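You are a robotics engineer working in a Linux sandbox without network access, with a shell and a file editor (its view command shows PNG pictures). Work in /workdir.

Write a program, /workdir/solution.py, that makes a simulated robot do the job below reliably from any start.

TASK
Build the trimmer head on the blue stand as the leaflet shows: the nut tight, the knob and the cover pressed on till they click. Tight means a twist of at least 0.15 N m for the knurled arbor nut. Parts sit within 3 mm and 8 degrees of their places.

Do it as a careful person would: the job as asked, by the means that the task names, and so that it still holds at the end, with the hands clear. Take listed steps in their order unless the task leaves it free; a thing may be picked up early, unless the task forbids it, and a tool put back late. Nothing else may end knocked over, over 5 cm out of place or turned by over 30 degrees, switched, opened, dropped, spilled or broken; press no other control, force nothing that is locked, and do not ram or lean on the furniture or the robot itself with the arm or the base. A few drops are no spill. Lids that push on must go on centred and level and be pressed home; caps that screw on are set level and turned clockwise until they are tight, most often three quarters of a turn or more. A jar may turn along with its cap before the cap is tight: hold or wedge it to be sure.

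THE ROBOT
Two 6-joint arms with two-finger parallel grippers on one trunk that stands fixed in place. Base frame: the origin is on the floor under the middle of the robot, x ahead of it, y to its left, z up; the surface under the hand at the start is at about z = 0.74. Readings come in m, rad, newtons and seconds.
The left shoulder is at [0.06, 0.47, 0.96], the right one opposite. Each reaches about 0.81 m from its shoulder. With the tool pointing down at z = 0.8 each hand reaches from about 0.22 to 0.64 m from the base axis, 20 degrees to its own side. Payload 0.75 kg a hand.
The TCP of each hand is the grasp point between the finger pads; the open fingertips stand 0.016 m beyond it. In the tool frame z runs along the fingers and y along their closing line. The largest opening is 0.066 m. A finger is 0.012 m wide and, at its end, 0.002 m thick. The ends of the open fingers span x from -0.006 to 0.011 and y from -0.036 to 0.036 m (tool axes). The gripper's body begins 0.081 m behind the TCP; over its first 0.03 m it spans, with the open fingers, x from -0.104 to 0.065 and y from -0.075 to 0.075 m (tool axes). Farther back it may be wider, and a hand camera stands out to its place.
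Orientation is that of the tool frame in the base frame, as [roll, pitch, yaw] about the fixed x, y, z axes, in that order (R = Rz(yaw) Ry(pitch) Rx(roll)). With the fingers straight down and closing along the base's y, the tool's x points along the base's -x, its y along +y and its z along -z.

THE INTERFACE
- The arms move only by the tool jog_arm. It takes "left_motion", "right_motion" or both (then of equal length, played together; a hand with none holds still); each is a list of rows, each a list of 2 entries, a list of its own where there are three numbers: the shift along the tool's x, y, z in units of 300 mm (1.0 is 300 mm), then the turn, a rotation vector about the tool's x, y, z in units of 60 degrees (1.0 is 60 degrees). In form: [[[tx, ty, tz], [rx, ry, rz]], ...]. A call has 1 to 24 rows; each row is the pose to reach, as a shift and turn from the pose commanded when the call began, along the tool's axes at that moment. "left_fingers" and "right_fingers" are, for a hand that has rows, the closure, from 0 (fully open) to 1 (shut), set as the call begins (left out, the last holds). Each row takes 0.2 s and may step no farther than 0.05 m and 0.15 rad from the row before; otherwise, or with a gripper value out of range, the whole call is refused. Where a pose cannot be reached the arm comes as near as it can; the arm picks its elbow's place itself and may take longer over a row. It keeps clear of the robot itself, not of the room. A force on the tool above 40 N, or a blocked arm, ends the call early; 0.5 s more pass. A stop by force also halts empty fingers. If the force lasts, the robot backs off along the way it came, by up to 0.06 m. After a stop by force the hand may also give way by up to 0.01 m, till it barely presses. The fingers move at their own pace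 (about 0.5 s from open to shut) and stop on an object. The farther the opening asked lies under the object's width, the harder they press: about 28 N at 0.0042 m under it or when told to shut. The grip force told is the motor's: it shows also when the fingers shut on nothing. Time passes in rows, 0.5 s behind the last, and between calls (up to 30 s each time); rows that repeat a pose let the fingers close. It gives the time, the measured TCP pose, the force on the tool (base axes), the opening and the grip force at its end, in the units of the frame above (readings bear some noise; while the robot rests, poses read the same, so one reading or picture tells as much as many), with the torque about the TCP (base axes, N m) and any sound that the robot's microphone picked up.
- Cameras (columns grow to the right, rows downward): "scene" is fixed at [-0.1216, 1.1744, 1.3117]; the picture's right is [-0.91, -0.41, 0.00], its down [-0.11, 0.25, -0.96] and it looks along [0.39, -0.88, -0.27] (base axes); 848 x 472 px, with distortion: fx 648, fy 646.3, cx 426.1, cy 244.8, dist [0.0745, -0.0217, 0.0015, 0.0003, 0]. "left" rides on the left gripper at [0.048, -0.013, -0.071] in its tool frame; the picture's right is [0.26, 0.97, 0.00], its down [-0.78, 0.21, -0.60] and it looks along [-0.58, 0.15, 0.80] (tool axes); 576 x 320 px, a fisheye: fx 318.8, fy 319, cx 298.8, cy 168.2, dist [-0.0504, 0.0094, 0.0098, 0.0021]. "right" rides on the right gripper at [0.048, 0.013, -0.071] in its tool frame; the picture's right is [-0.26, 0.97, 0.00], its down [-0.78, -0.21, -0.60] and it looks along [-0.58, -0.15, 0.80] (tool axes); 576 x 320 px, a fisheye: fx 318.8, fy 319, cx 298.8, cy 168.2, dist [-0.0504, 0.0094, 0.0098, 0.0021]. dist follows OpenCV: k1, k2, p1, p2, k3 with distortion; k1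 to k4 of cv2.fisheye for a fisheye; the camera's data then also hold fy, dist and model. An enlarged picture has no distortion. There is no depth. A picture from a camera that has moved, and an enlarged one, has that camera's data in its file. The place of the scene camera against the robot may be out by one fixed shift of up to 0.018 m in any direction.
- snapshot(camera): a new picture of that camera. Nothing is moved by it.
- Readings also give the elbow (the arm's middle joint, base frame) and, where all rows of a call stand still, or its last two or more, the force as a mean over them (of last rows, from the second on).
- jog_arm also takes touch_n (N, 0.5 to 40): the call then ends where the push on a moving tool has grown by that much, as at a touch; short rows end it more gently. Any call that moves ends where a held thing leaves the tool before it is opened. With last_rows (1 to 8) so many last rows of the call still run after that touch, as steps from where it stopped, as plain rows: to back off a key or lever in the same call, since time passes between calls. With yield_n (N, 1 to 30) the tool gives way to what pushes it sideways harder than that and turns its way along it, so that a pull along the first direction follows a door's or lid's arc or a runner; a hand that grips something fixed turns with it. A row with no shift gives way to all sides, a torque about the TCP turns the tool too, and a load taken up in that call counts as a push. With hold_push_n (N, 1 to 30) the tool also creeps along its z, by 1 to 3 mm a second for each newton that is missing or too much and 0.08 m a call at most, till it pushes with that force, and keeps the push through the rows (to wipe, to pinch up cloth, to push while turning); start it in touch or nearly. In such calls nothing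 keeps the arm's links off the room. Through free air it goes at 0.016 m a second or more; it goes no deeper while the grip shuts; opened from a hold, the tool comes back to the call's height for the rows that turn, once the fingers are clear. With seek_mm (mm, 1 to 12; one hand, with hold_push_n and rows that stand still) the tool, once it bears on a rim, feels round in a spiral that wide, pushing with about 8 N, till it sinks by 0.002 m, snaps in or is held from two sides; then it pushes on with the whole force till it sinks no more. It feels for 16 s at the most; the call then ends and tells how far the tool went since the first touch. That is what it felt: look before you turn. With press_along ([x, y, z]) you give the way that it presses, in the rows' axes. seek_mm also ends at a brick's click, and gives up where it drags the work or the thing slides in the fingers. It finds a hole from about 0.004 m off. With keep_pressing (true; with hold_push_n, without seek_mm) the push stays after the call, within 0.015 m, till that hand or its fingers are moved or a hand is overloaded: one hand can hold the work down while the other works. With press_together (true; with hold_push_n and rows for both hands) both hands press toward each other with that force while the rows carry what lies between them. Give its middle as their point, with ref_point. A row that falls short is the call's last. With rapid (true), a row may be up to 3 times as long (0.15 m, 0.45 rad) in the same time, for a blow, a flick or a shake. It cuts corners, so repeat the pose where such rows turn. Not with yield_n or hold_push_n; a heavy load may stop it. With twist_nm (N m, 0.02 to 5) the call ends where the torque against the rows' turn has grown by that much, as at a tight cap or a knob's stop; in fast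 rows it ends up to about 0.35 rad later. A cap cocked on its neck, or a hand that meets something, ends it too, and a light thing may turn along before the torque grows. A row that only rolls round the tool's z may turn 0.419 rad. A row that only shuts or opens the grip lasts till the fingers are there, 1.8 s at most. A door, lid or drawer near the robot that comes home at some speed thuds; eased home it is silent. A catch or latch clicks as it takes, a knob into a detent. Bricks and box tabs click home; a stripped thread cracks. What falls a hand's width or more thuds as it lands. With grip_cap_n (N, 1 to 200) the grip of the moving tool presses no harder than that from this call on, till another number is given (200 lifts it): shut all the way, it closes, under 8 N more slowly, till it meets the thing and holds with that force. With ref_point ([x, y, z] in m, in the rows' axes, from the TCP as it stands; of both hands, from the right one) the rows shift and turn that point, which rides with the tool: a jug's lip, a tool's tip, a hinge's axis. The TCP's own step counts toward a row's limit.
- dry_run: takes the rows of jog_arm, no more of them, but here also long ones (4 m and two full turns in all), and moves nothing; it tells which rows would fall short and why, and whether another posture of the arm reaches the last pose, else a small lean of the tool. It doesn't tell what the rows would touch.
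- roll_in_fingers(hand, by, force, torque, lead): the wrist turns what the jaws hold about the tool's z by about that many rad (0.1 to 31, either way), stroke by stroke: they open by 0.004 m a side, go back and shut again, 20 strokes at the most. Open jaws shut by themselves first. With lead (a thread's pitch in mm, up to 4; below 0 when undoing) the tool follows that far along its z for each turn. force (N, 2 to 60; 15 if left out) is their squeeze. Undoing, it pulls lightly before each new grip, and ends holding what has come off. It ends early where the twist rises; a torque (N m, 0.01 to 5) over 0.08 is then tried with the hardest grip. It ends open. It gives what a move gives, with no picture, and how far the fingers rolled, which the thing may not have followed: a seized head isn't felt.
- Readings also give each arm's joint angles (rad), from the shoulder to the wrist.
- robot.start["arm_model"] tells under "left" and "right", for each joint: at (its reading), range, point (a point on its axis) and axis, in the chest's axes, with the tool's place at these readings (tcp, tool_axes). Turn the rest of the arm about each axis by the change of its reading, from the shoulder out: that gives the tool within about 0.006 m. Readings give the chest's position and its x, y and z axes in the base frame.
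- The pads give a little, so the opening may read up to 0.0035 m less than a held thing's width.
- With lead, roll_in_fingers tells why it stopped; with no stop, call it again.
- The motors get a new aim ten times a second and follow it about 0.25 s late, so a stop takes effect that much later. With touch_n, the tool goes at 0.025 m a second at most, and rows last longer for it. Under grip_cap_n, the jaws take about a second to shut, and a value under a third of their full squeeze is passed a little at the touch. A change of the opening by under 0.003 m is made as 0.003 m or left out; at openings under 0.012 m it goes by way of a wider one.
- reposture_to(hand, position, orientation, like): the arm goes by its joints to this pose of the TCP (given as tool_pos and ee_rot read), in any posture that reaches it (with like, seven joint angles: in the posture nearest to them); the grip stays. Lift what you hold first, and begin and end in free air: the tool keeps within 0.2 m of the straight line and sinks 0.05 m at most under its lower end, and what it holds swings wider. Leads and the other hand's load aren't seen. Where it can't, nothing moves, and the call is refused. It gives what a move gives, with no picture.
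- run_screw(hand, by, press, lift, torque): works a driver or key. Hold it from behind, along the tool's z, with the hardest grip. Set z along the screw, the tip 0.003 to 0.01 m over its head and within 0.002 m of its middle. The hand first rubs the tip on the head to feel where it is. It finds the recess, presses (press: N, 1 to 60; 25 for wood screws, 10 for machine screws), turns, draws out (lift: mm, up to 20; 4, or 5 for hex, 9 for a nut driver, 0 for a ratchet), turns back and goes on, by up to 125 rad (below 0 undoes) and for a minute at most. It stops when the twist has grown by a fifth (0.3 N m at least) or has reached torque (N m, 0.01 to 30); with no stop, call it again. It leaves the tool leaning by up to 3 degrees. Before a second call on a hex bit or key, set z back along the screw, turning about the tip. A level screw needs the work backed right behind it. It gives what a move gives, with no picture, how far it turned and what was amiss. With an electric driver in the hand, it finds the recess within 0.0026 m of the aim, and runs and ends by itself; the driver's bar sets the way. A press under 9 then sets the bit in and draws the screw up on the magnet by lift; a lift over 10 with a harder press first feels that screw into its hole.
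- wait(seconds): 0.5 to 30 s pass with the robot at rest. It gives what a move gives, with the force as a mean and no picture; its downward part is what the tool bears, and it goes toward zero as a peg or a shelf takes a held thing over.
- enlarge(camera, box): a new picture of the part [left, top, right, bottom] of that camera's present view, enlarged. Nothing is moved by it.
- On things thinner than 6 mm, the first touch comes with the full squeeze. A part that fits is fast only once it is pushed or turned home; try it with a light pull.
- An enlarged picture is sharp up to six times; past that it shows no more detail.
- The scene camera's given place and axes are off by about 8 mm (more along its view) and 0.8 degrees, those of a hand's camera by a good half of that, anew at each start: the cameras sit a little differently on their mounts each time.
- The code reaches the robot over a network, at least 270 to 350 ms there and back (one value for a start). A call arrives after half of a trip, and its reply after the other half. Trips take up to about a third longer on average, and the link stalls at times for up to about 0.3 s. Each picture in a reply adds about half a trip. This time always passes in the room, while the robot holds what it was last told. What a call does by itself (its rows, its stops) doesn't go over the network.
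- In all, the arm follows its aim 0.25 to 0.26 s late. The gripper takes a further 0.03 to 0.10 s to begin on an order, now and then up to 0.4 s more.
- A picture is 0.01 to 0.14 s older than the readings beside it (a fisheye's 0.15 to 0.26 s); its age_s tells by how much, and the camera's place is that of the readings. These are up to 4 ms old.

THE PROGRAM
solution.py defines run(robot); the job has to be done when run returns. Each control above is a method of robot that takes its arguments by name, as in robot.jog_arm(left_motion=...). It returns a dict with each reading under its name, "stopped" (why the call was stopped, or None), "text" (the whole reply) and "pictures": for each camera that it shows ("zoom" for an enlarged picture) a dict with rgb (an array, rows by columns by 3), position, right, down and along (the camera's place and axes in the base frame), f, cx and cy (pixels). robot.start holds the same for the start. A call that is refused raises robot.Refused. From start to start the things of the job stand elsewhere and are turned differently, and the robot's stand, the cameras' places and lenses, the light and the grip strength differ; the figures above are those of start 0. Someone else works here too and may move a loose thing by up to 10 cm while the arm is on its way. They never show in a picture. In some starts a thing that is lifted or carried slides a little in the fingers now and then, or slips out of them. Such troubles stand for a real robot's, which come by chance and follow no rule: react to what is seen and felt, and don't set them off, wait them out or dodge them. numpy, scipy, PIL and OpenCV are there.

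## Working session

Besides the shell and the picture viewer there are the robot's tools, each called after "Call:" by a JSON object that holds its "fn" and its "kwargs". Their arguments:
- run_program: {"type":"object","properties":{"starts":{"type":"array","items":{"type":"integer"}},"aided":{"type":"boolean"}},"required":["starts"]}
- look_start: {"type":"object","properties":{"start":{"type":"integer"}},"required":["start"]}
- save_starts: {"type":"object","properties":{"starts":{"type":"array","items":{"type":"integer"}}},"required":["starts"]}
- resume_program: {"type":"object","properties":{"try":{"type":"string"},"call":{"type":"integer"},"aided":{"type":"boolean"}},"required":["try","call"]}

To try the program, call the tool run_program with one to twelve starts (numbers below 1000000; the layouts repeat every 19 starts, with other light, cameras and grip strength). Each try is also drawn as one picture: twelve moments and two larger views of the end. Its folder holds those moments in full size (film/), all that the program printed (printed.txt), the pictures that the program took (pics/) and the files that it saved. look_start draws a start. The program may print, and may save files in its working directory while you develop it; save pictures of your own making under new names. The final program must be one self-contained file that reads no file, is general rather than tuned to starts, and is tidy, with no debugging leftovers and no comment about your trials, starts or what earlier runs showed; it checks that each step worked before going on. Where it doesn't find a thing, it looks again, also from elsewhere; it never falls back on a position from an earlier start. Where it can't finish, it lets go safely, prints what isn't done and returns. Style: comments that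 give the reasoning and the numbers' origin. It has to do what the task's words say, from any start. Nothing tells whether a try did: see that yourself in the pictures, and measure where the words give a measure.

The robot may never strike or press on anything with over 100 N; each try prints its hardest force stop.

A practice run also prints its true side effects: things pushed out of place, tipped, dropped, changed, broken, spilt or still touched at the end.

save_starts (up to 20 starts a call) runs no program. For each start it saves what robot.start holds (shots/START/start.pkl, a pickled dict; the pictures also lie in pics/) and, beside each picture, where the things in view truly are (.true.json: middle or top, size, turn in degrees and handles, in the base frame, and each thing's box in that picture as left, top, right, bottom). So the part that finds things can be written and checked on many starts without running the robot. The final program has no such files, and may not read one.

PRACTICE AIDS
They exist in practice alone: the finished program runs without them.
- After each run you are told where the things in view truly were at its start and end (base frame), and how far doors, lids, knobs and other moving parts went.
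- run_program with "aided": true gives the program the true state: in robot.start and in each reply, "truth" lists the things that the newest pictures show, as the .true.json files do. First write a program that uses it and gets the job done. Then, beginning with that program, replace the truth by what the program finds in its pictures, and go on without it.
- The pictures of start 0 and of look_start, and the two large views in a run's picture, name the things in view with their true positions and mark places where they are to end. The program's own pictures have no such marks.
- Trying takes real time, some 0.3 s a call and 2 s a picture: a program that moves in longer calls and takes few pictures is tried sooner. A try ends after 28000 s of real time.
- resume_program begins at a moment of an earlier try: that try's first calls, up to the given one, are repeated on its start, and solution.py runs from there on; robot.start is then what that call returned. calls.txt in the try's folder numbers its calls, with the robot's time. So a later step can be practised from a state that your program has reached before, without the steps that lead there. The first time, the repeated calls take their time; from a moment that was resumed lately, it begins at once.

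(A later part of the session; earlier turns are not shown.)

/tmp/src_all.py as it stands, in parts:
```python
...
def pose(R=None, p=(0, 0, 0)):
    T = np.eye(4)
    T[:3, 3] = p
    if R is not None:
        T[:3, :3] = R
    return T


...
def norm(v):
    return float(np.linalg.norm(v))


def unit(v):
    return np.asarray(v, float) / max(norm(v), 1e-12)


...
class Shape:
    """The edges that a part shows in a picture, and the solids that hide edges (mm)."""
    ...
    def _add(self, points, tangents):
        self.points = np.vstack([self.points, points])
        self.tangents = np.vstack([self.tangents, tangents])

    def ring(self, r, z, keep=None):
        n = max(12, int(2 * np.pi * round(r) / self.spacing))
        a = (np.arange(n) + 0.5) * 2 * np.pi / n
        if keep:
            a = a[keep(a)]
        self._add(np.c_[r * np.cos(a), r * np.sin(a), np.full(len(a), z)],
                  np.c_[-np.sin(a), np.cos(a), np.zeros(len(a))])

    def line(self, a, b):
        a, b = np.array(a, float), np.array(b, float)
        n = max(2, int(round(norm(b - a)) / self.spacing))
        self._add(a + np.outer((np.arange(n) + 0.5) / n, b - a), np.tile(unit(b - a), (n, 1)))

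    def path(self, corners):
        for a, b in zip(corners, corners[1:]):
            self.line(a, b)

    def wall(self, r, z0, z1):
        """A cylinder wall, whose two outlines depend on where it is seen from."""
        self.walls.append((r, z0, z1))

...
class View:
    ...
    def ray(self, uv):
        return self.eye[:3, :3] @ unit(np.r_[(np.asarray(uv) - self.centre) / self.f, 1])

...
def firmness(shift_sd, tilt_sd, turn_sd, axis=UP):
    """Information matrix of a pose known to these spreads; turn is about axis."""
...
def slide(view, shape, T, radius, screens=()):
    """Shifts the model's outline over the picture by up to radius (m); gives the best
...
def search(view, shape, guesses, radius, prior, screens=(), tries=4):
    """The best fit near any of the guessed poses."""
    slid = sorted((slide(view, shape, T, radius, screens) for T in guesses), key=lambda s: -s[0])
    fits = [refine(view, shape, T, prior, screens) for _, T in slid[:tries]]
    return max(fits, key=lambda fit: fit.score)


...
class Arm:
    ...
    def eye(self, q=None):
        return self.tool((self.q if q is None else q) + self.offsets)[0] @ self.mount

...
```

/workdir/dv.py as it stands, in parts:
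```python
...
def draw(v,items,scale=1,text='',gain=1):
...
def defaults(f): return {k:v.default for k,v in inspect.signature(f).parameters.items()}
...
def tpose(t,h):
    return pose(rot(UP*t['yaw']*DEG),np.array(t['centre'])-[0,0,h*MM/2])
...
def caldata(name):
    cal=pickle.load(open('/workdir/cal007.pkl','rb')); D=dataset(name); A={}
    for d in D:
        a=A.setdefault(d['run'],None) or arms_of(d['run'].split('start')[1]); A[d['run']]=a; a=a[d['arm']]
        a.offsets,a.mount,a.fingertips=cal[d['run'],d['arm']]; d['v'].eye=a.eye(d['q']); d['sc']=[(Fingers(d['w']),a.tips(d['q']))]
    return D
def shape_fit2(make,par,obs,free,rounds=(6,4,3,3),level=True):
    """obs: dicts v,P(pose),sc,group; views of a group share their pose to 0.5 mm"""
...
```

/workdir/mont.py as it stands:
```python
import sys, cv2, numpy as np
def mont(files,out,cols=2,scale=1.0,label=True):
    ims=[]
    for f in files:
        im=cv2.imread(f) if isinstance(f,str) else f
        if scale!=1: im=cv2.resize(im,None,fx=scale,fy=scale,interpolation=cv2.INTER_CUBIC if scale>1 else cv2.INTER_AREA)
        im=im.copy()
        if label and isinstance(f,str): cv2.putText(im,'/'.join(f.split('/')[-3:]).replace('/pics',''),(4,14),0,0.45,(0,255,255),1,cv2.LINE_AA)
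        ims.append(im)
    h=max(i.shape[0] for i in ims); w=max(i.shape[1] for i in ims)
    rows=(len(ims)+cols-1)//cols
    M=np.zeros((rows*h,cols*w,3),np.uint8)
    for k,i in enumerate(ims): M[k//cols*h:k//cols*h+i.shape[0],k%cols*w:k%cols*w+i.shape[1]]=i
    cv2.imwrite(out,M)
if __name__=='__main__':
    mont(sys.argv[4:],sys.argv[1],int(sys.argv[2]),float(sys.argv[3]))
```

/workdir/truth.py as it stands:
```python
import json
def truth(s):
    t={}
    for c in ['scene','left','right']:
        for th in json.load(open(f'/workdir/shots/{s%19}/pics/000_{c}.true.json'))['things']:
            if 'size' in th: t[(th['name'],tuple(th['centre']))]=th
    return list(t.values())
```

View /workdir/v/a.png

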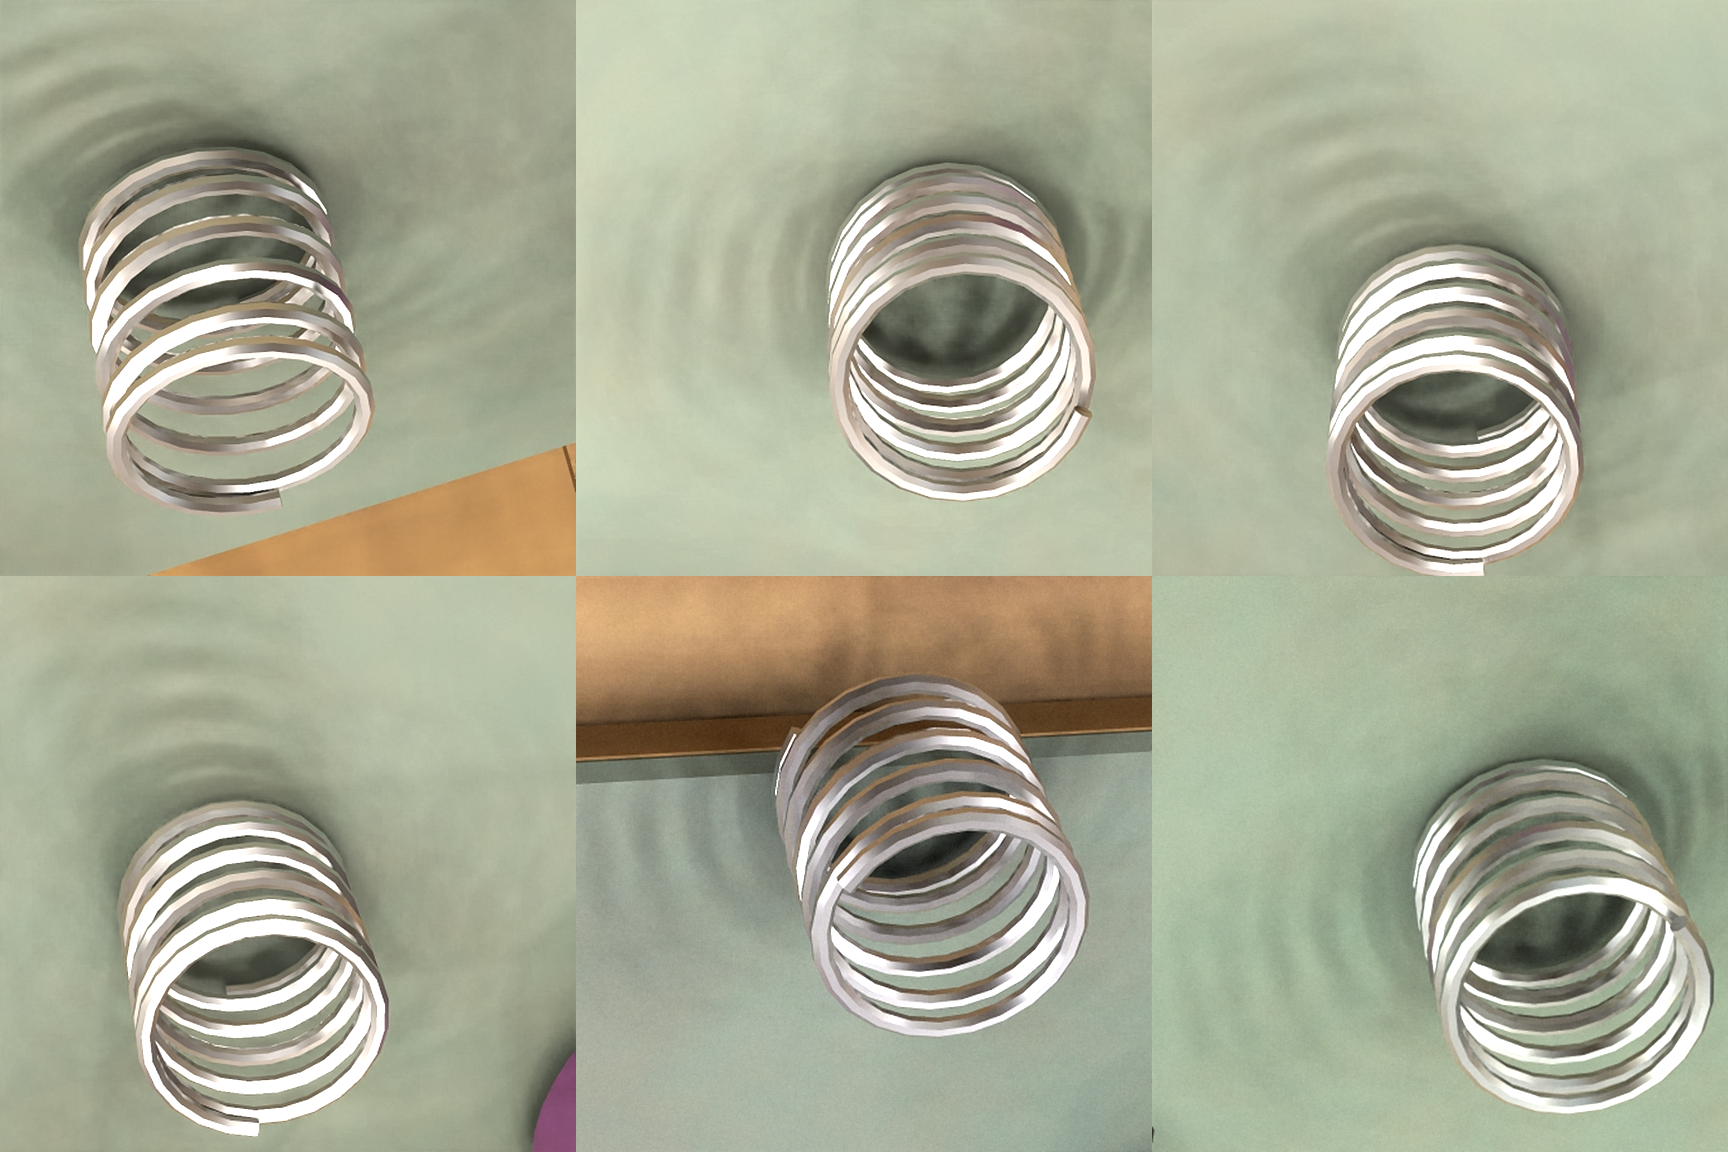

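```bash
cd /workdir && cat > shapes_dev.py <<'E'
from dv import *
rect=rectangle
def away(a): return np.abs(np.sin(a))>.3
def housing(R=47.8,ri=44.9,H=42,rb=47,zb=.5,rf=43.8,zf=4.9,hx=11.4,hy=6.46,hz=1.5,sy=6.45,sx0=43.15,sx1=46.9,sz=15,sz1=39):
    s=Shape('housing',2.2,2)
    s.ring(R,H,away);s.ring(ri,H,away);s.ring(rb,zb,away);s.ring(rf,zf,away)
    s.spacing=1.3
    rect(s,hx,hy,zf); rect(s,hx,hy,hz)
    for k in(1,-1):
        for x in (sx0,sx1): s.path([(k*x,sy,sz1),(k*x,sy,sz),(k*x,-sy,sz),(k*x,-sy,sz1)])
    s.tubes=[(0,rb,0,zf),(ri,rb,0,H),(rf,rb,0,H-1.5)]; s.cuts=[((-hx,-hy,-5),(hx,hy,zf+1)),((-60,-sy,sz),(60,sy,60))]
    return s
def washer(R=16,ri=5.5,H=3,zi=.3):
    s=Shape('washer',1.2); s.ring(R,H);s.ring(R,0);s.spacing=.8;s.ring(ri,H);s.ring(ri,zi); s.tubes=[(ri,R,0,H)]; return s
def nut(R=9.9,rt=9.5,ri=5.1,H=16,z0=.5):
    s=Shape('nut',.9); s.ring(rt,H);s.ring(R,z0);s.ring(ri,H);s.wall(R,1,H-1); s.tubes=[(ri,R,0,H-.6),(ri,rt,0,H)]; return s
def eyelet(a=5,b=9,g=2.45,c=6,H=20,rb=4.8,zb=10.2,t=.7,rd=2.4,td=.8):
    s=Shape('eyelet',.9,2)
    top=[(a,b),(g,b),(g,c),(-g,c),(-g,b),(-a,b),(-a,-b),(-g,-b),(-g,-c),(g,-c),(g,-b),(a,-b),(a,b)]
    s.path([(x,y,H) for x,y in top])
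    for i in(1,-1):
        s.line((i*a,-b,0),(i*a,b,0))
        for j in(1,-1):
            s.line((i*a,j*b,0),(i*a,j*b,H)); s.line((i*g,j*b,3),(i*g,j*b,H))
        an=np.arange(20)*np.pi/10
        for r,x in((rb,t),(rd,td)): s._add(np.c_[np.full(20,i*(a+x)),r*np.cos(an),zb+r*np.sin(an)],np.c_[0*an,-np.sin(an),np.cos(an)])
    s.boxes=[((-a,-b,0),(-g,b,H)),((g,-b,0),(a,b,H)),((-a,-c,2),(a,c,H))]
    return s
def knob(R=20,rt=17.5,H=22,z1=18,z0=.5):
    s=Shape('knob',1.5); s.ring(rt,H); s.ring(R,z0); s.wall(R,1,z1); s.tubes=[(0,R,0,z1),(0,rt,0,H)]; return s
def spool(R=38,z0=0,z1=2.5,z2=17.5,z3=20,rh=18,zh=42,rp=7,zp0=48.5,rt=6,zp=50):
    s=Shape('spool',2); s.ring(R,z0);s.ring(R,z1);s.ring(R,z2);s.ring(R,z3);s.ring(rh,z3);s.ring(rh,zh);s.wall(rh,z3,zh)
    s.spacing=1.3; s.ring(rp,zh);s.ring(rp,zp0);s.ring(rt,zp)
    s.tubes=[(0,R,z0,z1),(0,33,0,z3),(0,R,z2,z3),(0,rh,0,zh),(0,rp,0,zp0),(0,rt,0,zp)]; return s
def cover(R=49,z0=8,z1=11,ro=26,ri=21.5,H=24):
    s=Shape('cover',2); s.ring(R,z0);s.ring(R,z1);s.ring(ro,z1);s.ring(ro,H);s.ring(ri,H);s.ring(ri,z0);s.wall(ro,z1,H)
    s.tubes=[(ri,R,z0,z1),(ri,ro,z0,H)]; return s
class Spring(Shape):
    def __init__(s,r,w,zs):
        super().__init__('spring',3,1); s.r,s.w=r,w; s.knots=[0,.5,1,1.5,4.5,5,5.5,6]; s.zs=zs+[28-z for z in zs[::-1]]
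        t=(np.arange(150)+.5)/25; a=2*np.pi*t
        s.points=np.c_[r*np.cos(a),r*np.sin(a),np.interp(t,s.knots,s.zs)]; s.tangents=np.gradient(s.points,axis=0); s.tangents/=np.linalg.norm(s.tangents,axis=1,keepdims=True)
    def edges(s,eye):
        side=np.cross(s.tangents,eye-s.points); side*=s.w/np.linalg.norm(side,axis=1,keepdims=True)
        return np.vstack([s.points+side,s.points-side]),np.vstack([s.tangents]*2)
    def holds(s,P,grow=0):
        t=np.arctan2(P[...,1],P[...,0])/(2*np.pi)%1
        dz=np.abs(P[...,2,None]-np.interp(t[...,None]+np.arange(6),s.knots,s.zs)).min(-1)
        return np.hypot(np.hypot(P[...,0],P[...,1])-s.r,dz)<s.w+grow/3
def spring(r=12.5,w=.9,z0=.9,z1=2,z2=3.7,z3=6.2): return Spring(r,w,[z0,z1,z2,z3])
def calib(make,name,h,fixed,rounds=(9,6,4,3),n=3,par=None,gain=1,sel=lambda d:d['truth']['tilt']==0):
    D=[d for d in caldata(name) if sel(d)]
    par=dict(defaults(make),**(par or {})); sh=make(**par)
    for d in D:
        T=tpose(d['truth'],h); ray=unit(T[:3,3]-d['v'].eye[:3,3]); z=T[2,3]
        for k in range(2):
            T=slide(d['v'],sh,T,.015,d['sc'])[1]; T[:3,3]+=ray*(z-T[2,3])/ray[2]
        f=search(d['v'],sh,[pose(T[:3,:3],T[:3,3]+ray*z) for z in(-.003,0,.003)],.005,firmness(.002,.005,.03 if sh.fold else 1e-3),d['sc'])
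        d['P']=f.T; d['score']=f.score; d['group']=(d['run'],tuple(d['truth']['centre'])); d['level']=True
    med=np.median([o['score'] for o in D]); D=[o for o in D if o['score']>.6*med]
    print(name); par=shape_fit2(make,par,D,[k for k in par if k not in fixed],rounds)
    return par,D,[draw(D[i]['v'],[(make(**par),D[i]['P'],D[i]['sc'])],gain=gain) for i in np.linspace(0,len(D)-1,n).astype(int)]
E
cat > t13.py <<'E'
from shapes_dev import *
ims=[]
ims+=calib(housing,'housing',42,['H','sz1'],(12,9,6,4,3,3),n=2)[2]
ims+=calib(spring,'spring',28,[],(9,6,4,3,3),n=2)[2]
ims+=calib(knob,'knob',22,['H','z1'],(14,9,6,4,3),n=1)[2]
ims+=calib(spool,'spool',50,['zp'],(16,12,9,6,4,3),gain=1.6,n=2)[2]
ims+=calib(cover,'cover',24,['H'],(16,12,9,6,4,3),n=1,gain=1.3)[2]
calib(washer,'washer',3,['H']);calib(nut,'nut',16,['H']); ims+=calib(eyelet,'eyelet',20,[],n=1)[2]
mont(ims,'v/a.png',3,.9)
E
python3 t13.py
```

```text
housing
R=47.81(±0.07), ri=44.90(±0.06), rb=47.75(±0.07), zb=0.01(±0.11), rf=43.77(±0.06), zf=5.07(±0.07), hx=11.38(±0.03), hy=6.43(±0.02), hz=0.11(±0.10), sy=6.35(±0.02), sx0=43.35(±0.06), sx1=47.32(±0.07), sz=12.83(±0.06)
scores 0.86 0.86 0.80 0.80 0.82 0.86 0.85 0.83 0.82 0.86 0.86 0.86 0.81 0.81 0.77 0.80 0.83 0.84 0.79 0.79 0.85 z [0.749, 0.7482, 0.748]
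spring
r=12.34(±0.03), w=0.95(±0.00), z0=1.07(±0.06), z1=2.15(±0.04), z2=3.21(±0.04), z3=5.92(±0.03)
scores 0.71 0.76 0.78 0.77 0.74 0.69 0.77 0.70 0.71 0.71 0.70 0.74 0.73 0.71 0.69 z [0.7497, 0.7486, 0.7488]
knob
R=19.72(±0.08), rt=16.77(±0.07), z0=2.17(±0.10)
scores 0.91 0.88 0.88 0.87 0.82 0.83 0.89 0.88 0.89 0.80 z [0.7478, 0.7477]
spool
R=37.78(±0.06), z0=0.19(±0.07), z1=3.03(±0.07), z2=18.12(±0.06), z3=20.93(±1.41), rh=18.83(±0.03), zh=41.47(±0.04), rp=7.86(±0.02), zp0=48.33(±0.06), rt=6.46(±0.03)
scores 0.86 0.81 0.77 0.84 0.86 0.82 0.80 0.79 0.78 0.84 0.81 0.81 0.81 0.82 0.79 z [0.7499, 0.7492, 0.7488]
cover
R=48.80(±0.09), z0=8.44(±0.07), z1=10.04(±0.05), ro=26.35(±0.05), ri=21.28(±0.04)
scores 0.86 0.80 0.90 0.92 0.91 0.86 0.91 0.87 0.88 0.84 0.77 0.88 0.78 0.85 0.77 z [0.75, 0.7489, 0.7483]
washer
R=15.89(±0.05), ri=5.39(±0.02), zi=0.65(±0.04)
scores 0.92 0.88 0.88 0.88 0.87 0.89 0.87 0.81 0.91 0.79 0.77 0.92 z [0.7575, 0.7566, 0.7566]
nut
R=10.16(±0.04), rt=9.87(±0.04), ri=5.26(±0.02), z0=1.09(±0.09)
scores 0.91 0.85 0.88 0.87 0.84 0.83 0.89 0.87 0.88 0.84 0.87 z [0.7499, 0.7498, 0.7496, 0.7495]
eyelet
a=5.00(±0.02), b=8.96(±0.03), g=2.45(±0.01), c=6.00(±0.02), H=19.93(±0.09), rb=4.77(±0.03), zb=10.04(±0.07), t=0.63(±0.02), rd=2.40(±0.02), td=0.66(±0.02)
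scores 0.79 0.93 0.93 0.90 0.79 0.89 0.79 0.86 0.90 0.86 0.87 0.84 0.85 0.78 0.87 0.74 z [0.7401, 0.7488, 0.7398, 0.7484]
```

View /workdir/v/a.png

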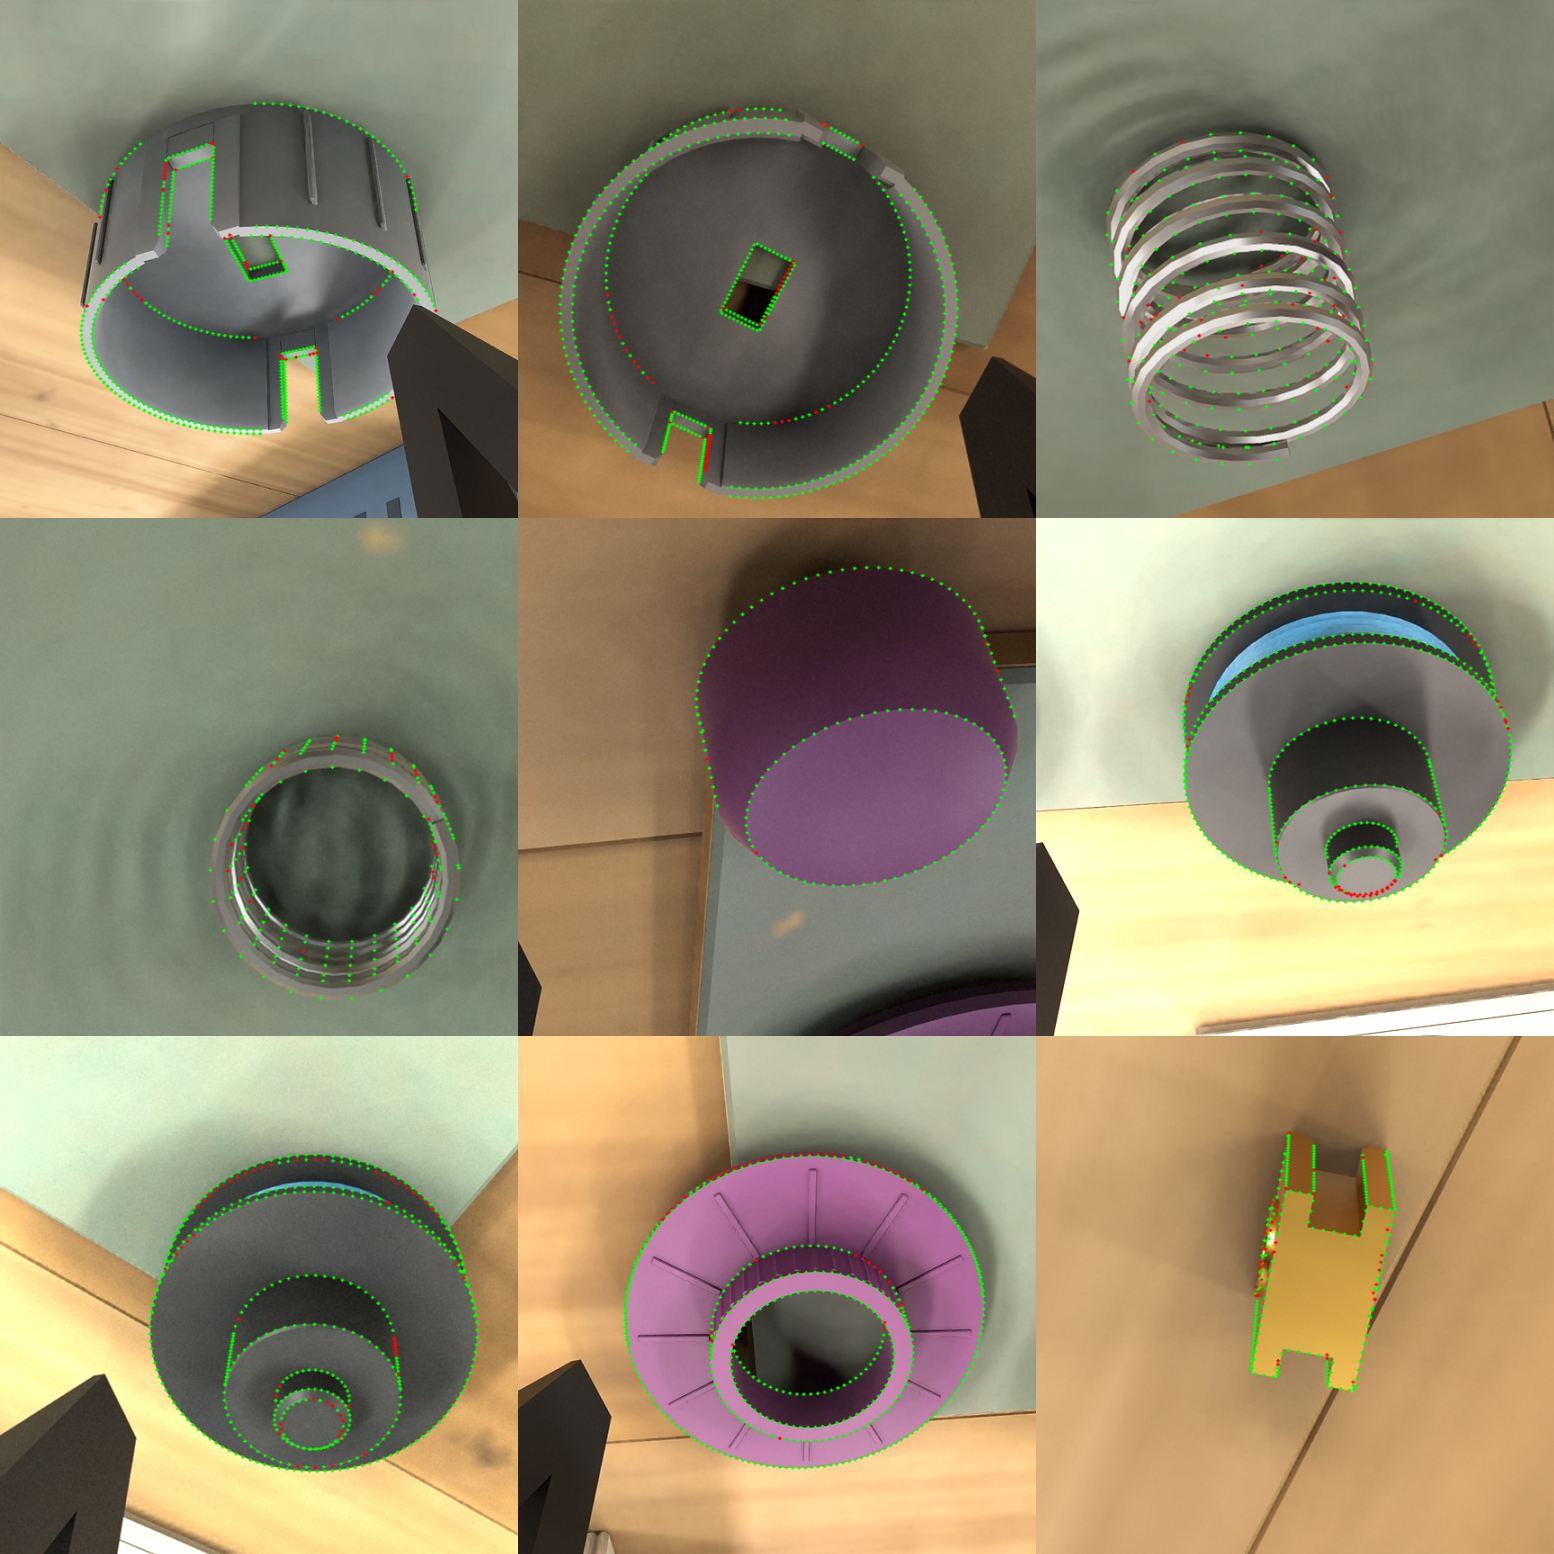

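```bash
cd /workdir && cat > t13.py <<'E'
from shapes_dev import *
def nut(R=10.1,rt=9.8,zt=15.5,ri=5.2,H=16,z0=.7):
    s=Shape('nut',.9); s.ring(rt,zt);s.ring(R,z0);s.ring(ri,H);s.wall(R,1,H-1); s.tubes=[(ri,R,z0,zt-.5),(ri,rt-.7,0,H)]; return s
def knob(R=19.8,rt=16.8,H=20.7,z1=17,z0=.8):
    s=Shape('knob',1.5); s.ring(rt,H); s.ring(R,z0); s.ring(R,z1); s.wall(R,1,16); s.tubes=[(0,R,z0,z1),(0,rt,0,H)]; return s
ims=calib(nut,'nut',16,['H'],n=3)[2]+calib(knob,'knob',22,['H'],(14,9,6,4,3),n=3,gain=1.5)[2]
mont(ims,'v/a.png',3,.9)
E
python3 t13.py
```

```text
nut
R=10.16(±0.04), rt=9.87(±0.04), zt=15.96(±0.04), ri=5.26(±0.02), z0=1.06(±0.10)
scores 0.91 0.85 0.88 0.87 0.84 0.84 0.89 0.87 0.88 0.85 0.88 z [0.7499, 0.7498, 0.7496, 0.7495]
knob
R=19.73(±0.08), rt=16.76(±0.07), z1=15.68(±0.06), z0=0.91(±0.09)
scores 0.74 0.73 0.72 0.72 0.73 0.74 0.90 0.73 0.73 0.72 z [0.7491, 0.749]
```

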